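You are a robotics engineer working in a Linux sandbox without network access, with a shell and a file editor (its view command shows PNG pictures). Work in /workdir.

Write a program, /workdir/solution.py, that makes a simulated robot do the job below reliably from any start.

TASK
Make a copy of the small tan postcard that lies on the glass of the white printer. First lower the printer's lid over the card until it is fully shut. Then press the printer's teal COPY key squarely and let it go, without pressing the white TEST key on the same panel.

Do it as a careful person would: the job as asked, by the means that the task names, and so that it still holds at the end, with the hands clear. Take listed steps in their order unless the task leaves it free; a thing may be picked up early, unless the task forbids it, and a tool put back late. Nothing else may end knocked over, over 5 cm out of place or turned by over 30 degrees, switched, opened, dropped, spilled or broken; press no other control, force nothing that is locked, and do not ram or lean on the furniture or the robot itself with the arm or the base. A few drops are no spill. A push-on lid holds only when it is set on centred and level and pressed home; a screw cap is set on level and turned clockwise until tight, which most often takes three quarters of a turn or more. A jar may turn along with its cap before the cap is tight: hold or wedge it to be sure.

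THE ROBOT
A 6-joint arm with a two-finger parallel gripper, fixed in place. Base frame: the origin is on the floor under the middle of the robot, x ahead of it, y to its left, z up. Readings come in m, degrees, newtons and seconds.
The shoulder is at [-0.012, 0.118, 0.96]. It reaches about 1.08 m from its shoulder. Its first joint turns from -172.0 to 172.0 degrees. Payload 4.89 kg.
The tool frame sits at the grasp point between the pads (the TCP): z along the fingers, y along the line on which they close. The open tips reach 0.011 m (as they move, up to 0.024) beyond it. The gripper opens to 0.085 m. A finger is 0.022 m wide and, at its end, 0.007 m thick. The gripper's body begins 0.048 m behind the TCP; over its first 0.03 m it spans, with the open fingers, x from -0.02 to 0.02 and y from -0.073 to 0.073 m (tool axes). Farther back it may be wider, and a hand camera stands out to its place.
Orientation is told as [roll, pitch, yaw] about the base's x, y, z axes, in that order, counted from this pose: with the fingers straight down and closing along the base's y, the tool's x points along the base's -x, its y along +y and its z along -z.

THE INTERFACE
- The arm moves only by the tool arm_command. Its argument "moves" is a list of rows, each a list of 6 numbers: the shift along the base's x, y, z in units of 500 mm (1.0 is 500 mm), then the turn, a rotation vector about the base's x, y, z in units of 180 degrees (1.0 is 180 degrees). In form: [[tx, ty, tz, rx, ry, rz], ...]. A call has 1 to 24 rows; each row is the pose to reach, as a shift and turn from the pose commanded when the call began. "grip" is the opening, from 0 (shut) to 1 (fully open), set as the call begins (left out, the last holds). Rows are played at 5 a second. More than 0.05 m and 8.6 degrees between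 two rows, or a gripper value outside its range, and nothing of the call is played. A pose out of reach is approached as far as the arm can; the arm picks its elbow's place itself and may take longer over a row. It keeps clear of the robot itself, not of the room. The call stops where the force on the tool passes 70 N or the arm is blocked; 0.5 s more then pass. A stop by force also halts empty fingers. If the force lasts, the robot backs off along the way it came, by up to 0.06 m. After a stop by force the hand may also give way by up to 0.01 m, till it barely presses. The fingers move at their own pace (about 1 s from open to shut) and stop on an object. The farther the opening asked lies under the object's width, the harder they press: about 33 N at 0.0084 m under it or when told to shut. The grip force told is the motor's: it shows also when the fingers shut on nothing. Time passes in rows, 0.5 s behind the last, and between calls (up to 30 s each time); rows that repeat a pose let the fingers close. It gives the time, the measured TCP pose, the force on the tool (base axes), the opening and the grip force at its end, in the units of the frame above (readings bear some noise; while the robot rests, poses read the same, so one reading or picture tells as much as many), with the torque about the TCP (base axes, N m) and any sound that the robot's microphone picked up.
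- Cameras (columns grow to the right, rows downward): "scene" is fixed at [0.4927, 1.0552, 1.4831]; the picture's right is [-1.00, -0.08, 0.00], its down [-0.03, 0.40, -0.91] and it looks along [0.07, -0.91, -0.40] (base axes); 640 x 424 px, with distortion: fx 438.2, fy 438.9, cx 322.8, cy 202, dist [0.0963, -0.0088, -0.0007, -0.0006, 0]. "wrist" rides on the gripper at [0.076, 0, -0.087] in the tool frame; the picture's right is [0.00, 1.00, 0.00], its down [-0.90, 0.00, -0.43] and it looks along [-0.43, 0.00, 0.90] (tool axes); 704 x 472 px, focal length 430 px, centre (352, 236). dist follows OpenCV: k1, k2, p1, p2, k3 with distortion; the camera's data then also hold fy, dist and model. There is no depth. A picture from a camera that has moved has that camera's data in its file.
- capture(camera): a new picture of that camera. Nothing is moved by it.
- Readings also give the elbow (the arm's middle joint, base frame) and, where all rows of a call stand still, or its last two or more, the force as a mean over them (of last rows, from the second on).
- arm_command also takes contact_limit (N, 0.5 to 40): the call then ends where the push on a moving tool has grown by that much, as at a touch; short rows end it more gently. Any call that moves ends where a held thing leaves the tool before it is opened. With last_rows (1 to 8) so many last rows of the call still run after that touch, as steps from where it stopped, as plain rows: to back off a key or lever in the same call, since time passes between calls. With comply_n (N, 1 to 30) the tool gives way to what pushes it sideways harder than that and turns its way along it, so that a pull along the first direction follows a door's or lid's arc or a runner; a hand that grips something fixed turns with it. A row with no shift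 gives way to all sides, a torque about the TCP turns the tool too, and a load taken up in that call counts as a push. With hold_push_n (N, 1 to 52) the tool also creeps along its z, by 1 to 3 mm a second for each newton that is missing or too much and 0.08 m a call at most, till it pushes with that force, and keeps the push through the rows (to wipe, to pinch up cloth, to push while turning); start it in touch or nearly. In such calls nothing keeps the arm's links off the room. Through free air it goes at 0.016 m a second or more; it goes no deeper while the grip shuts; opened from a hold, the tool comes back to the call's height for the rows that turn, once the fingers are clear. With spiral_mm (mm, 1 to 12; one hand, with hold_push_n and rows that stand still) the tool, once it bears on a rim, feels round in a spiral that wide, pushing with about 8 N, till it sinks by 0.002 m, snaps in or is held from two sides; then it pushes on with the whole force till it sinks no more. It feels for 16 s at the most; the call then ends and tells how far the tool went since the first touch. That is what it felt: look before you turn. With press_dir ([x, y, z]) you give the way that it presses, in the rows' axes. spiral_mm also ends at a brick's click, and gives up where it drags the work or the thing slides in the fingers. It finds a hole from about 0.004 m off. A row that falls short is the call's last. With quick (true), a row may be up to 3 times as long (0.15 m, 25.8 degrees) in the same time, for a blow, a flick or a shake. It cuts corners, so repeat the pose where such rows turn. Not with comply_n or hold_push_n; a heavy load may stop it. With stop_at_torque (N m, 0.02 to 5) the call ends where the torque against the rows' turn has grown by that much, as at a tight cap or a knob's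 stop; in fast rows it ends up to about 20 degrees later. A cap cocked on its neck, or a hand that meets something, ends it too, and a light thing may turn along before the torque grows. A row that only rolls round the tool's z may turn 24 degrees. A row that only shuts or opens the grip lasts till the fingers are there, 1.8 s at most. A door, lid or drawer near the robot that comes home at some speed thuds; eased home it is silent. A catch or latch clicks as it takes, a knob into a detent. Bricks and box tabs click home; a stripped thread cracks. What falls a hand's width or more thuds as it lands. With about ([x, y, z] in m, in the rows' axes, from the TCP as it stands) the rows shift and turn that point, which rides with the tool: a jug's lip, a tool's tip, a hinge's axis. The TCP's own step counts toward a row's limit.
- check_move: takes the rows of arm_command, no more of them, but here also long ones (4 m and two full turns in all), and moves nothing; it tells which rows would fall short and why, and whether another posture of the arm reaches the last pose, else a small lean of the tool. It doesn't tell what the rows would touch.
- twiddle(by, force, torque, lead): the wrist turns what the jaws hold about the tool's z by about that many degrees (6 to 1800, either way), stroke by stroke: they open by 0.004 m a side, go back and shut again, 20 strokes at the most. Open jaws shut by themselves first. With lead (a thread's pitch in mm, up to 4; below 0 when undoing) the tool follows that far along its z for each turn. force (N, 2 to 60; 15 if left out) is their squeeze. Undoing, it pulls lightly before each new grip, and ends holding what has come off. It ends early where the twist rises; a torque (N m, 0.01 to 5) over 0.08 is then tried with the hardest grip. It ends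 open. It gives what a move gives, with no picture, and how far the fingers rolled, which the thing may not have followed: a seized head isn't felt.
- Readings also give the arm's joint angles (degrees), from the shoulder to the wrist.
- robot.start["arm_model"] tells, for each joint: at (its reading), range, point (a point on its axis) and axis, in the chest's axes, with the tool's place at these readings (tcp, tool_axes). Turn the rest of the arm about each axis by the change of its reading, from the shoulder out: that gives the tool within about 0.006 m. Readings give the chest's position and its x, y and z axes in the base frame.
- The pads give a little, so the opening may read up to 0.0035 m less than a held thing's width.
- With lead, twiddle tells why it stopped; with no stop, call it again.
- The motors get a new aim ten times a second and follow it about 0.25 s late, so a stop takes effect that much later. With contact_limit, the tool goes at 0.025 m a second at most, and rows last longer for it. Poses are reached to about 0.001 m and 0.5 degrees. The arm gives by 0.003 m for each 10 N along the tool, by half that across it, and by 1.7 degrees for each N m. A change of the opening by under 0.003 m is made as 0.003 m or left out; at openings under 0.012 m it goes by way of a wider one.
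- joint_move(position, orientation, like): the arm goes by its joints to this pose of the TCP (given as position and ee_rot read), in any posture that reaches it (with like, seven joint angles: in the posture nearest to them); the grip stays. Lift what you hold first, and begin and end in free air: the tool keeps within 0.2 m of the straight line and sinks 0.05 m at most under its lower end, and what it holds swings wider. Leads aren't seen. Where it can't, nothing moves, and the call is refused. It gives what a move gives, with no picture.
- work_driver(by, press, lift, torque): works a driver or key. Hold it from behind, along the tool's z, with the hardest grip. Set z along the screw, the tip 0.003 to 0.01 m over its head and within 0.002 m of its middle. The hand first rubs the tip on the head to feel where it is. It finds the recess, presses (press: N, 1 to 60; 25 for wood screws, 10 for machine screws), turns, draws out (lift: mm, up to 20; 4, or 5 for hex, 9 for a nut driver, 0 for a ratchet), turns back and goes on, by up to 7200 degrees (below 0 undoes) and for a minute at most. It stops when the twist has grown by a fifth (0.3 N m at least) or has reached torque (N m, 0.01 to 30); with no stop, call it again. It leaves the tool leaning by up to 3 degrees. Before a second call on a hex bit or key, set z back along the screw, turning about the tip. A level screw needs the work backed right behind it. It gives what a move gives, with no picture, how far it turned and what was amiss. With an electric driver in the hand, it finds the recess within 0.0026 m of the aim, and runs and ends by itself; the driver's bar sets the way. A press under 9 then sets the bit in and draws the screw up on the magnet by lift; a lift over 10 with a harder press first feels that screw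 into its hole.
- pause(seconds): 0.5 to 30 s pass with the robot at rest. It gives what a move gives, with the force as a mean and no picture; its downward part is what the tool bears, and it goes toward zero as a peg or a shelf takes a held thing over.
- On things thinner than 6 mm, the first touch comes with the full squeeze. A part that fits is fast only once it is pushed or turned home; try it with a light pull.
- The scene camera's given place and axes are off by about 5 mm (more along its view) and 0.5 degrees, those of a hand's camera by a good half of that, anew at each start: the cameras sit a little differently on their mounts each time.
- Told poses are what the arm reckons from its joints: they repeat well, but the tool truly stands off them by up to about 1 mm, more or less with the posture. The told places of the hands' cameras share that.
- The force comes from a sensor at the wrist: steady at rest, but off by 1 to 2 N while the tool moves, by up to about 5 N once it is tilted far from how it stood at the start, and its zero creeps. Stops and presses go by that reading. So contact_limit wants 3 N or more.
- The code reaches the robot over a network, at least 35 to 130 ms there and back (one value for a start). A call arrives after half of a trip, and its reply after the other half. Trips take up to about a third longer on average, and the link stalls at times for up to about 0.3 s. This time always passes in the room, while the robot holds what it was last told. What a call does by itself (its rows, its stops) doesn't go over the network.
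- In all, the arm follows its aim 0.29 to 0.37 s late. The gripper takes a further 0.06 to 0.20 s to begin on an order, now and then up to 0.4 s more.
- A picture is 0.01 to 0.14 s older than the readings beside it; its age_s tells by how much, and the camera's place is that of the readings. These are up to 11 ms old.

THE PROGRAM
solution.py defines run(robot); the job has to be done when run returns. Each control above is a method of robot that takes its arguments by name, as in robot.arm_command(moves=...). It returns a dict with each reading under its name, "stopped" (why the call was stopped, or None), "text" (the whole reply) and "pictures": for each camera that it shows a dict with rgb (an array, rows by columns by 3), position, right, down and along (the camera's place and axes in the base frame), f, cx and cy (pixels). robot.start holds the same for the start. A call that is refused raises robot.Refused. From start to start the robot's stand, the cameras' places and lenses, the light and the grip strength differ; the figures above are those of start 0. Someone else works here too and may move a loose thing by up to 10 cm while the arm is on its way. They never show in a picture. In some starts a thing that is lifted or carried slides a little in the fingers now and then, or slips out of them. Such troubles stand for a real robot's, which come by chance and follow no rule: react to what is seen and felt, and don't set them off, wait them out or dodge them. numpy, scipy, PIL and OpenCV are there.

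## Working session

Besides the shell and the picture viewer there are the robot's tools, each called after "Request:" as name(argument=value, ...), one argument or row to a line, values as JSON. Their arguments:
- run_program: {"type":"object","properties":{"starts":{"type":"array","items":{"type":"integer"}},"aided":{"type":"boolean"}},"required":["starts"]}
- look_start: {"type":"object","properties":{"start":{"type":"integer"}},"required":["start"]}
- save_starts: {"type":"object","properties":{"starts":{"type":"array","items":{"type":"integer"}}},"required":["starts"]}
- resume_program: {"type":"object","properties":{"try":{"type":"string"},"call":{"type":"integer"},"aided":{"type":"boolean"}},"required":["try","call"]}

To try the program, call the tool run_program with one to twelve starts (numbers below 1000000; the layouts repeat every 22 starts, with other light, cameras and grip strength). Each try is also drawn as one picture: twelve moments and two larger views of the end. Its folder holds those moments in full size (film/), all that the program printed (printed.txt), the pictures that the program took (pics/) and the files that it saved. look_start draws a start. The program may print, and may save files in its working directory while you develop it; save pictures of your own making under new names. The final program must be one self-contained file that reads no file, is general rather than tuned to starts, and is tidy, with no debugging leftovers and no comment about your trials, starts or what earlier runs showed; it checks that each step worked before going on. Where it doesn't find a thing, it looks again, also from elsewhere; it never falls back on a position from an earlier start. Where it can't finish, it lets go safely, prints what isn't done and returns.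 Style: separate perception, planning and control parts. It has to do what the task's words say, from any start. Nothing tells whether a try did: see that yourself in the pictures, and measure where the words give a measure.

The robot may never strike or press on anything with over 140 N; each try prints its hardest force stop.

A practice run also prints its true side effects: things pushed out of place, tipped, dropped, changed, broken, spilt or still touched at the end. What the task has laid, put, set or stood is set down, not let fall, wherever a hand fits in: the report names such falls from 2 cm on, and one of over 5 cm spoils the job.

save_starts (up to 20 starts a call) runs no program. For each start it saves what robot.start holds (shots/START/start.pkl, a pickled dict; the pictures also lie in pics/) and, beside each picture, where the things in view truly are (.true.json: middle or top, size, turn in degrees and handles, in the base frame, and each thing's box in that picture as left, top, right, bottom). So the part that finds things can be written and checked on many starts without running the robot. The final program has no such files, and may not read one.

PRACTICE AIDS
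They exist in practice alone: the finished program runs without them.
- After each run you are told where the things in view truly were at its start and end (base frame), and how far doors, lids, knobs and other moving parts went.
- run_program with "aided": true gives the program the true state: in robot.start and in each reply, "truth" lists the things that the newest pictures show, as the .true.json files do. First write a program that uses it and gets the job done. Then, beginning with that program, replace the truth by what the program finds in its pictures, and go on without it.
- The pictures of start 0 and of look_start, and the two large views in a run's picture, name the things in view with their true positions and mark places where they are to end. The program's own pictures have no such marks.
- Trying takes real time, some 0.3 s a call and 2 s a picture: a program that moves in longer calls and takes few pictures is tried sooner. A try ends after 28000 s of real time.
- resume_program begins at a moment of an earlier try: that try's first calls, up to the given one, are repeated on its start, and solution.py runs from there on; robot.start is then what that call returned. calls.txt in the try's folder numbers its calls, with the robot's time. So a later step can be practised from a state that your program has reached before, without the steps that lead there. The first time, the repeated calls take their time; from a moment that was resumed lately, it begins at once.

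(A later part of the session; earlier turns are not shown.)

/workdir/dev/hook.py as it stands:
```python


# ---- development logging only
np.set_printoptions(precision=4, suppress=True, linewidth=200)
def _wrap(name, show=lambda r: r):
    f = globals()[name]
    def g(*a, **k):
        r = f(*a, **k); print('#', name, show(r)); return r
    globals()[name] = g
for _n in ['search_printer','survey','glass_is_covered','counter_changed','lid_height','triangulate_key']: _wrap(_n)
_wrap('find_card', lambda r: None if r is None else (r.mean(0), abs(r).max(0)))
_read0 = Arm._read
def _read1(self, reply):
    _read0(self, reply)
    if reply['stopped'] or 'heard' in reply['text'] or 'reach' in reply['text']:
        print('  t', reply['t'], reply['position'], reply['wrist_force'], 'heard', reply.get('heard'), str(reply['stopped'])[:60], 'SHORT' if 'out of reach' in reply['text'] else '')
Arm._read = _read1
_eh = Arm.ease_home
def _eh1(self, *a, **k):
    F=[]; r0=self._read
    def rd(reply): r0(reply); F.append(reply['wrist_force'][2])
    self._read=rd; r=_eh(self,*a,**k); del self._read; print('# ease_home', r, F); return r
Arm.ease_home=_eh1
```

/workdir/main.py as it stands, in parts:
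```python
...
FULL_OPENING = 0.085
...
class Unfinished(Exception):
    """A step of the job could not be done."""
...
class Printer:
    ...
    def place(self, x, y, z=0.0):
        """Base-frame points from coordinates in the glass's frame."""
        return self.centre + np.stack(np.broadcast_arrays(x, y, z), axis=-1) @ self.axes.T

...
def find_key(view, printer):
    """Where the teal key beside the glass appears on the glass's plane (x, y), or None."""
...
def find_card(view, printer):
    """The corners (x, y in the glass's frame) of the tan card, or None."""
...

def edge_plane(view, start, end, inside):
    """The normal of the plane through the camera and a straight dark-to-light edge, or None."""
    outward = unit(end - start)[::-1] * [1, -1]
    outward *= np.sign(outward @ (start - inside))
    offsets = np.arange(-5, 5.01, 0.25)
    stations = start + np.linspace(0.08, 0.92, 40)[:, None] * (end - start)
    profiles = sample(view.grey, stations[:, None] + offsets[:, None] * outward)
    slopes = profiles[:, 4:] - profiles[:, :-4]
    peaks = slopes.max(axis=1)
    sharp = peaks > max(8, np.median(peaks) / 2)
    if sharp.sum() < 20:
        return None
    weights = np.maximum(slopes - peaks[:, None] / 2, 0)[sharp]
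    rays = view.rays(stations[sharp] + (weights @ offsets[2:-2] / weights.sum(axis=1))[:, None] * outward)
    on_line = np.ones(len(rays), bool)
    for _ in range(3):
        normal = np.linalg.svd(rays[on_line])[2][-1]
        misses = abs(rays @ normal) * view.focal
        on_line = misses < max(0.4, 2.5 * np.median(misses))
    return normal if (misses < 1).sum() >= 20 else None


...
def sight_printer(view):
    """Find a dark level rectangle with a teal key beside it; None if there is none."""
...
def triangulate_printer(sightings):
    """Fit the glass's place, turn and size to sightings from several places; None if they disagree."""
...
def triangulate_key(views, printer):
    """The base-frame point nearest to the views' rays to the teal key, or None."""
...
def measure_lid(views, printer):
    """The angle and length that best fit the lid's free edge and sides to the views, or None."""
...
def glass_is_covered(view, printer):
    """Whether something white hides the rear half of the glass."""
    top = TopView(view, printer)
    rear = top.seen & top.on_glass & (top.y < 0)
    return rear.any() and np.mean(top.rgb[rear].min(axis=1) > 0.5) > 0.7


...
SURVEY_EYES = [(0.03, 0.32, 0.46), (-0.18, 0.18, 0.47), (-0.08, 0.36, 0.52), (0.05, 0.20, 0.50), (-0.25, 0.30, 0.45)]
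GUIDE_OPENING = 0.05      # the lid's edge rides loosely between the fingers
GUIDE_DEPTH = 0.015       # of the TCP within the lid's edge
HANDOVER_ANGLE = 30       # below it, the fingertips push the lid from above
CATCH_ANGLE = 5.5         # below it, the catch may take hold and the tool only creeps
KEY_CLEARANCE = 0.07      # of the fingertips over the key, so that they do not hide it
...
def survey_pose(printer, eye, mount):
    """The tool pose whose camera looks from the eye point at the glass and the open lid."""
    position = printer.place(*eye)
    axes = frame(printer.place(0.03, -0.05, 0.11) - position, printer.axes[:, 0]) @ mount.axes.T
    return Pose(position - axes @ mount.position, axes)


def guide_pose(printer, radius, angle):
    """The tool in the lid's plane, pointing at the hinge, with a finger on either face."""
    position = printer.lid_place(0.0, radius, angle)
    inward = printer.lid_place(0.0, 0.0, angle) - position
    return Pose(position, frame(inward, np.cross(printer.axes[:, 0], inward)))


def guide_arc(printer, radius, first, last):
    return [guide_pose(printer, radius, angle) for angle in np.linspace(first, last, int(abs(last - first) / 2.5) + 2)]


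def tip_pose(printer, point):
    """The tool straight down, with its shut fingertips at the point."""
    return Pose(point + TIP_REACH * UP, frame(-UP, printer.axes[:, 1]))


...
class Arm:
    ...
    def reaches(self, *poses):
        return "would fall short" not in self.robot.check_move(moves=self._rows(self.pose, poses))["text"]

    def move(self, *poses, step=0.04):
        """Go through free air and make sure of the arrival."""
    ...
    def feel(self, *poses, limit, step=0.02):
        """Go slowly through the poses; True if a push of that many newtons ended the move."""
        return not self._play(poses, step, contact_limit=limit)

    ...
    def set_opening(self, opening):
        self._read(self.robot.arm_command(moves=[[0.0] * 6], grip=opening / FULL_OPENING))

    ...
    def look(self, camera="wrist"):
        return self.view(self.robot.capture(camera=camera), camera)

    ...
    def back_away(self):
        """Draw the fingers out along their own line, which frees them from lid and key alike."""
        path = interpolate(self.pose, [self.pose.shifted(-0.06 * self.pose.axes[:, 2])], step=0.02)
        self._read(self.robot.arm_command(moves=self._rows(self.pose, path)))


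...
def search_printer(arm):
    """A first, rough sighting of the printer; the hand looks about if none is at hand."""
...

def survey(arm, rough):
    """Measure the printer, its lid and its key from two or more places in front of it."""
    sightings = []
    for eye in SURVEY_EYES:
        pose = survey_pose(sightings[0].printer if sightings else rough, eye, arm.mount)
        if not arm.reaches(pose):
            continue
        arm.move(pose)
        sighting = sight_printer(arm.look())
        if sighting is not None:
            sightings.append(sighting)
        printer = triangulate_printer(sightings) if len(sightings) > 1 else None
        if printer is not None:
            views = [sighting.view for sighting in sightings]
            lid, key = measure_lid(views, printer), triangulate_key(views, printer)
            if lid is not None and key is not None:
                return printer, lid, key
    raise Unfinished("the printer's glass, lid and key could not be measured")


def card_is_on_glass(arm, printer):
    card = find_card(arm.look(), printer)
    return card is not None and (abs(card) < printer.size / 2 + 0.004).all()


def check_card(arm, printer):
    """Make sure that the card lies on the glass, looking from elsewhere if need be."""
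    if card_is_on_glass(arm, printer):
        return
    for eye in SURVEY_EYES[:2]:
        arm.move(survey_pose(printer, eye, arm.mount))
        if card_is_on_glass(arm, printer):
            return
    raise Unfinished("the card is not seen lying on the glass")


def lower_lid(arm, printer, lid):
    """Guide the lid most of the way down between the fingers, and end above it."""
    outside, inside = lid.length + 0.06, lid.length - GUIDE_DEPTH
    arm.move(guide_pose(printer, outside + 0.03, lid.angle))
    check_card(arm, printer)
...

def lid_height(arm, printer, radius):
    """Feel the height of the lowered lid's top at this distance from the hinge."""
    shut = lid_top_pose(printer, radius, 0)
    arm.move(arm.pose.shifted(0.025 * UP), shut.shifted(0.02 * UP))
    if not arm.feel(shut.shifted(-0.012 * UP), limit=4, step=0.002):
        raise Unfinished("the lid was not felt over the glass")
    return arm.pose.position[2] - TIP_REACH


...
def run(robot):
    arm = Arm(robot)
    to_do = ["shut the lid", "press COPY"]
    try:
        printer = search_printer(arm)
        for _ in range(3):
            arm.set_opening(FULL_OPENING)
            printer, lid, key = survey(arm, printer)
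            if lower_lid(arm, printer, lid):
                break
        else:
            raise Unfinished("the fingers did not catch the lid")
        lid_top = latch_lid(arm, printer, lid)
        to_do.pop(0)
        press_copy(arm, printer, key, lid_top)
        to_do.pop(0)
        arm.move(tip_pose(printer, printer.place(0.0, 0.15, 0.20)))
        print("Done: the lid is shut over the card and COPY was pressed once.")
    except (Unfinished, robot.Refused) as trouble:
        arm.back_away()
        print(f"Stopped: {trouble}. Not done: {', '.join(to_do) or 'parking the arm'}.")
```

View /workdir/dev/z.png

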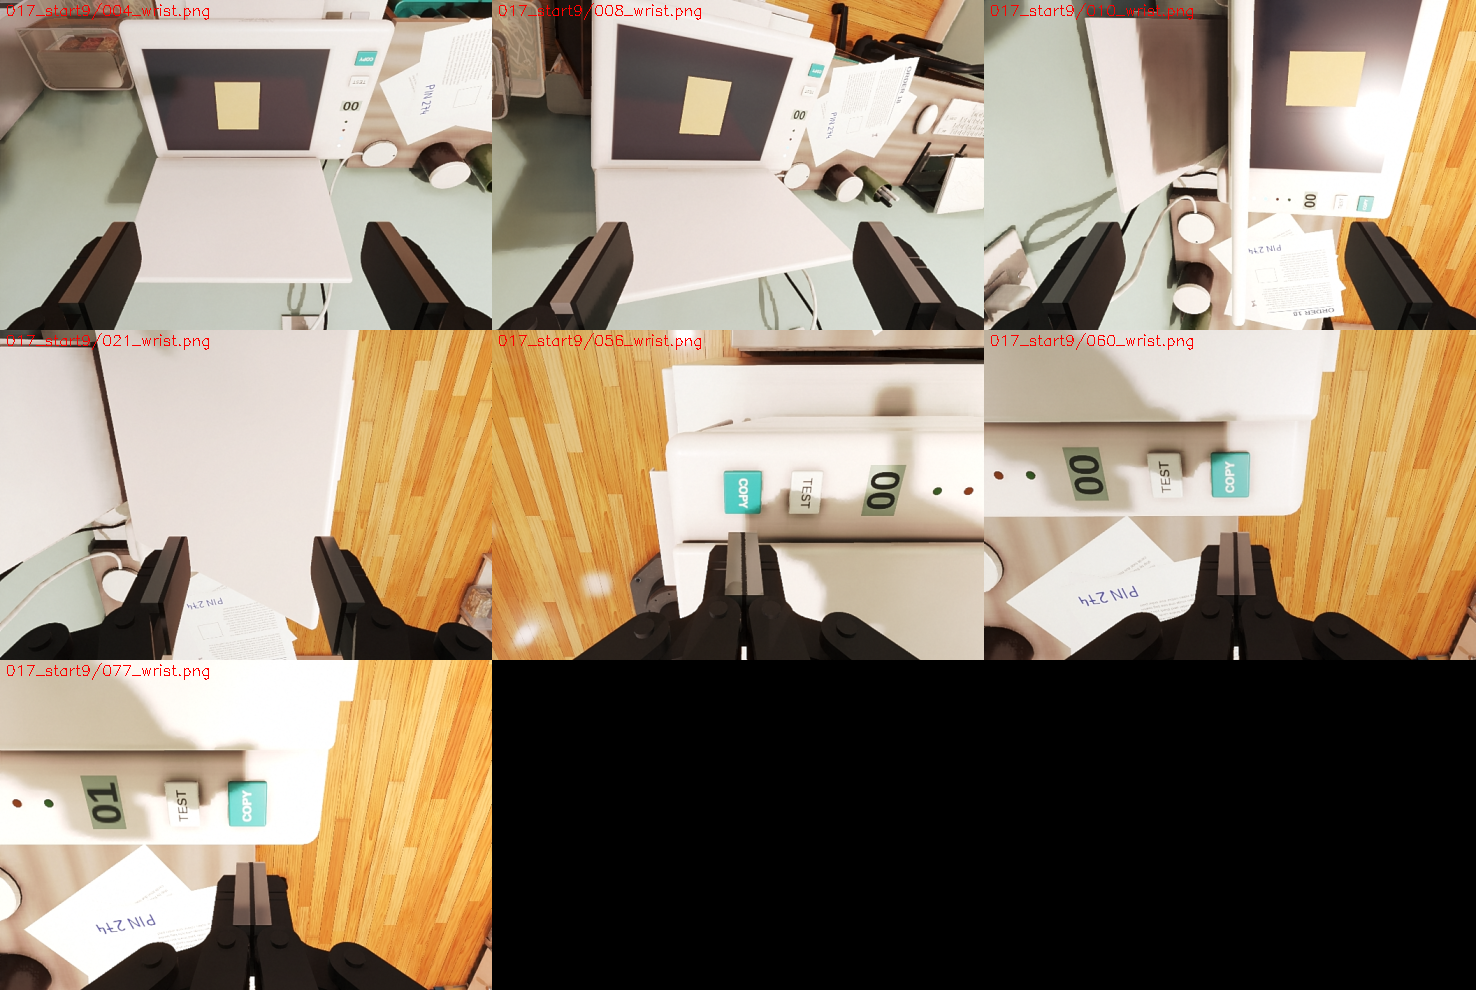

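```bash
cd /workdir && cp main.py dev/main_v1.py && python3 - <<'EOF'
import re
s=open('main.py').read()

old=s[s.index('def survey(arm, rough):'):s.index('def lid_height(arm, printer, radius):')]
new='''def survey(arm, rough):
    """Measure the printer, its lid and its key from two places in front of it."""
    sightings = []
    for eye in SURVEY_EYES:
        pose = survey_pose(sightings[-1].printer if sightings else rough, eye, arm.mount)
        if not arm.reaches(pose):
            continue
        arm.move(pose)
        sighting = sight_printer(arm.look())
        if sighting is None:
            continue
        sightings = sightings[-1:] + [sighting]
        printer = triangulate_printer(sightings) if len(sightings) == 2 else None
        if printer is not None:
            views = [sighting.view for sighting in sightings]
            lid, key = measure_lid(views, printer), triangulate_key(views, printer)
            if lid is not None and key is not None:
                return printer, lid, key
    raise Unfinished("the printer's glass, lid and key could not be measured")


def ready_to_shut(arm, printer, lid, key):
    """A last look from over the lid, or else from elsewhere: is the printer unmoved, the card on its glass?"""
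    for pose in [stand_off_pose(printer, lid)] + [survey_pose(printer, eye, arm.mount) for eye in SURVEY_EYES[:2]]:
        arm.move(pose)
        view = arm.look()
        if key_is_in_place(view, printer, key) and card_is_on_glass(view, printer):
            return True
    return False


def guide_lid(arm, printer, lid):
    """Take the lid most of the way down between the fingers and end above it; True if it followed."""
    outside, inside = lid.length + GUIDE_CLEARANCE, lid.length - GUIDE_DEPTH
    arm.move(stand_off_pose(printer, lid), guide_pose(printer, outside, lid.angle))
    arm.set_opening(GUIDE_OPENING)
    if arm.feel(guide_pose(printer, inside, lid.angle), limit=5):
        arm.back_away()
        return False
    if arm.feel(*guide_arc(printer, inside, lid.angle, HANDOVER_ANGLE), limit=30):
        raise Unfinished("the lid resists being lowered")
    released = HANDOVER_ANGLE + 4
    arm.move(guide_pose(printer, inside, released), guide_pose(printer, outside, released), step=0.012)
    arm.move(guide_pose(printer, outside, 55), tip_pose(printer, printer.place(0.0, 0.03, 0.26)))
    return glass_is_covered(arm.look(), printer)


def lower_lid(arm, printer):
    """Lower the lid over the card, measuring anew after a miss; returns the printer, lid and key."""
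    for _ in range(3):
        arm.set_opening(FULL_OPENING)
        printer, lid, key = survey(arm, printer)
        if not ready_to_shut(arm, printer, lid, key):
            trouble = "the card is not seen lying on the glass"
        elif not guide_lid(arm, printer, lid):
            trouble = "the fingers did not catch the lid"
        else:
            return printer, lid, key
    raise Unfinished(trouble)


'''
s=s.replace(old,new)

old=s[s.index('        printer = search_printer(arm)\n'):s.index('        lid_top = latch_lid')]
s=s.replace(old,'        printer, lid, key = lower_lid(arm, search_printer(arm))\n')

s=s.replace('''def edge_plane(view, start, end, inside):''','''def card_is_on_glass(view, printer):
    card = find_card(view, printer)
    return card is not None and (abs(card) < printer.size / 2 + 0.004).all()


def key_is_in_place(view, printer, key):
    spot = find_key(view, printer)
    return spot is not None and np.linalg.norm((printer.place(*spot) - key)[:2]) < 0.015


def edge_plane(view, start, end, inside):''')

s=s.replace('''GUIDE_DEPTH = 0.015       # of the TCP within the lid's edge
''','''GUIDE_DEPTH = 0.015       # of the TCP within the lid's edge
GUIDE_CLEARANCE = 0.06    # of the TCP beyond the lid's edge, when the fingers are off it
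''')
s=s.replace('''def guide_arc(printer, radius, first, last):''','''def stand_off_pose(printer, lid):
    """Where the hand lines up with the open lid, well clear of its edge."""
    return guide_pose(printer, lid.length + 1.5 * GUIDE_CLEARANCE, lid.angle)


def guide_arc(printer, radius, first, last):''')
open('main.py','w').write(s)
EOF
diff dev/main_v1.py main.py | head -150; sed -i "s/'triangulate_key'\]/'triangulate_key','key_is_in_place','card_is_on_glass']/" dev/hook.py; cat main.py dev/hook.py > solution.py
cat > dev/t4.py <<'EOF'
import sys; sys.path.insert(0,'/workdir')
from main import *
import pickle,glob
R=[]
for d in sorted(glob.glob('/workdir/shots/*'),key=lambda x:int(x.split('/')[-1])):
    s=pickle.load(open(d+'/start.pkl','rb'))
    im=np.asarray(s['pictures']['wrist']['rgb'],np.float32); g=im.mean(2)
    hi=im[g>np.percentile(g,85)].mean(0)
    lap=cv2.Laplacian(g,cv2.CV_32F)
    R.append([int(d.split('/')[-1]),g.mean(),(im.min(2)>250).mean(),hi[0]/hi[2],hi[1]/(hi[0]+hi[2])*2,np.median(abs(lap)),np.percentile(abs(lap),99),s['pictures']['wrist']['f']])
R=np.array(R)
for k,n in enumerate(['mean','sat','r/b','g','grain','sharp','f'],1):
    o=np.argsort(R[:,k]); print(n,[(int(R[i,0]),round(float(R[i,k]),2)) for i in o[:4]],'...',[(int(R[i,0]),round(float(R[i,k]),2)) for i in o[-4:]])
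EOF
python3 dev/t4.py
```

```text
173a174,183
> def card_is_on_glass(view, printer):
>     card = find_card(view, printer)
>     return card is not None and (abs(card) < printer.size / 2 + 0.004).all()
> 
> 
> def key_is_in_place(view, printer, key):
>     spot = find_key(view, printer)
>     return spot is not None and np.linalg.norm((printer.place(*spot) - key)[:2]) < 0.015
> 
> 
333a344
> GUIDE_CLEARANCE = 0.06    # of the TCP beyond the lid's edge, when the fingers are off it
366a378,382
> def stand_off_pose(printer, lid):
>     """Where the hand lines up with the open lid, well clear of its edge."""
>     return guide_pose(printer, lid.length + 1.5 * GUIDE_CLEARANCE, lid.angle)
> 
> 
518c534
<     """Measure the printer, its lid and its key from two or more places in front of it."""
---
>     """Measure the printer, its lid and its key from two places in front of it."""
521c537
<         pose = survey_pose(sightings[0].printer if sightings else rough, eye, arm.mount)
---
>         pose = survey_pose(sightings[-1].printer if sightings else rough, eye, arm.mount)
526,528c542,545
<         if sighting is not None:
<             sightings.append(sighting)
<         printer = triangulate_printer(sightings) if len(sightings) > 1 else None
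---
>         if sighting is None:
>             continue
>         sightings = sightings[-1:] + [sighting]
>         printer = triangulate_printer(sightings) if len(sightings) == 2 else None
537,539c554,561
< def card_is_on_glass(arm, printer):
<     card = find_card(arm.look(), printer)
<     return card is not None and (abs(card) < printer.size / 2 + 0.004).all()
---
> def ready_to_shut(arm, printer, lid, key):
>     """A last look from over the lid, or else from elsewhere: is the printer unmoved, the card on its glass?"""
>     for pose in [stand_off_pose(printer, lid)] + [survey_pose(printer, eye, arm.mount) for eye in SURVEY_EYES[:2]]:
>         arm.move(pose)
>         view = arm.look()
>         if key_is_in_place(view, printer, key) and card_is_on_glass(view, printer):
>             return True
>     return False
542,558c564,567
< def check_card(arm, printer):
<     """Make sure that the card lies on the glass, looking from elsewhere if need be."""
<     if card_is_on_glass(arm, printer):
<         return
<     for eye in SURVEY_EYES[:2]:
<         arm.move(survey_pose(printer, eye, arm.mount))
<         if card_is_on_glass(arm, printer):
<             return
<     raise Unfinished("the card is not seen lying on the glass")
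< 
< 
< def lower_lid(arm, printer, lid):
<     """Guide the lid most of the way down between the fingers, and end above it."""
<     outside, inside = lid.length + 0.06, lid.length - GUIDE_DEPTH
<     arm.move(guide_pose(printer, outside + 0.03, lid.angle))
<     check_card(arm, printer)
<     arm.move(guide_pose(printer, outside + 0.03, lid.angle), guide_pose(printer, outside, lid.angle))
---
> def guide_lid(arm, printer, lid):
>     """Take the lid most of the way down between the fingers and end above it; True if it followed."""
>     outside, inside = lid.length + GUIDE_CLEARANCE, lid.length - GUIDE_DEPTH
>     arm.move(stand_off_pose(printer, lid), guide_pose(printer, outside, lid.angle))
570a580,593
> def lower_lid(arm, printer):
>     """Lower the lid over the card, measuring anew after a miss; returns the printer, lid and key."""
>     for _ in range(3):
>         arm.set_opening(FULL_OPENING)
>         printer, lid, key = survey(arm, printer)
>         if not ready_to_shut(arm, printer, lid, key):
>             trouble = "the card is not seen lying on the glass"
>         elif not guide_lid(arm, printer, lid):
>             trouble = "the fingers did not catch the lid"
>         else:
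>             return printer, lid, key
>     raise Unfinished(trouble)
> 
> 
632,639c655
<         printer = search_printer(arm)
<         for _ in range(3):
<             arm.set_opening(FULL_OPENING)
<             printer, lid, key = survey(arm, printer)
<             if lower_lid(arm, printer, lid):
<                 break
<         else:
<             raise Unfinished("the fingers did not catch the lid")
---
>         printer, lid, key = lower_lid(arm, search_printer(arm))
mean [(112, 96.37), (62, 102.73), (33, 103.68), (84, 105.75)] ... [(102, 148.91), (19, 149.23), (88, 151.41), (101, 164.64)]
sat [(2, 0.0), (11, 0.0), (18, 0.0), (17, 0.0)] ... [(29, 0.03), (40, 0.04), (19, 0.05), (101, 0.05)]
r/b [(57, 0.86), (17, 0.96), (53, 1.03), (58, 1.03)] ... [(116, 1.31), (39, 1.31), (112, 1.35), (84, 1.37)]
g [(111, 0.97), (69, 0.97), (20, 0.97), (92, 0.97)] ... [(84, 1.02), (101, 1.02), (94, 1.02), (100, 1.02)]
grain [(11, 2.0), (117, 2.0), (53, 2.33), (40, 2.33)] ... [(24, 8.33), (62, 9.0), (115, 9.33), (5, 9.33)]
sharp [(75, 25.33), (45, 30.0), (87, 31.0), (47, 32.0)] ... [(95, 272.67), (85, 277.0), (97, 291.33), (115, 304.33)]
f [(0, 430.3), (1, 430.3), (2, 430.3), (3, 430.3)] ... [(116, 430.3), (117, 430.3), (118, 430.3), (119, 430.3)]
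```

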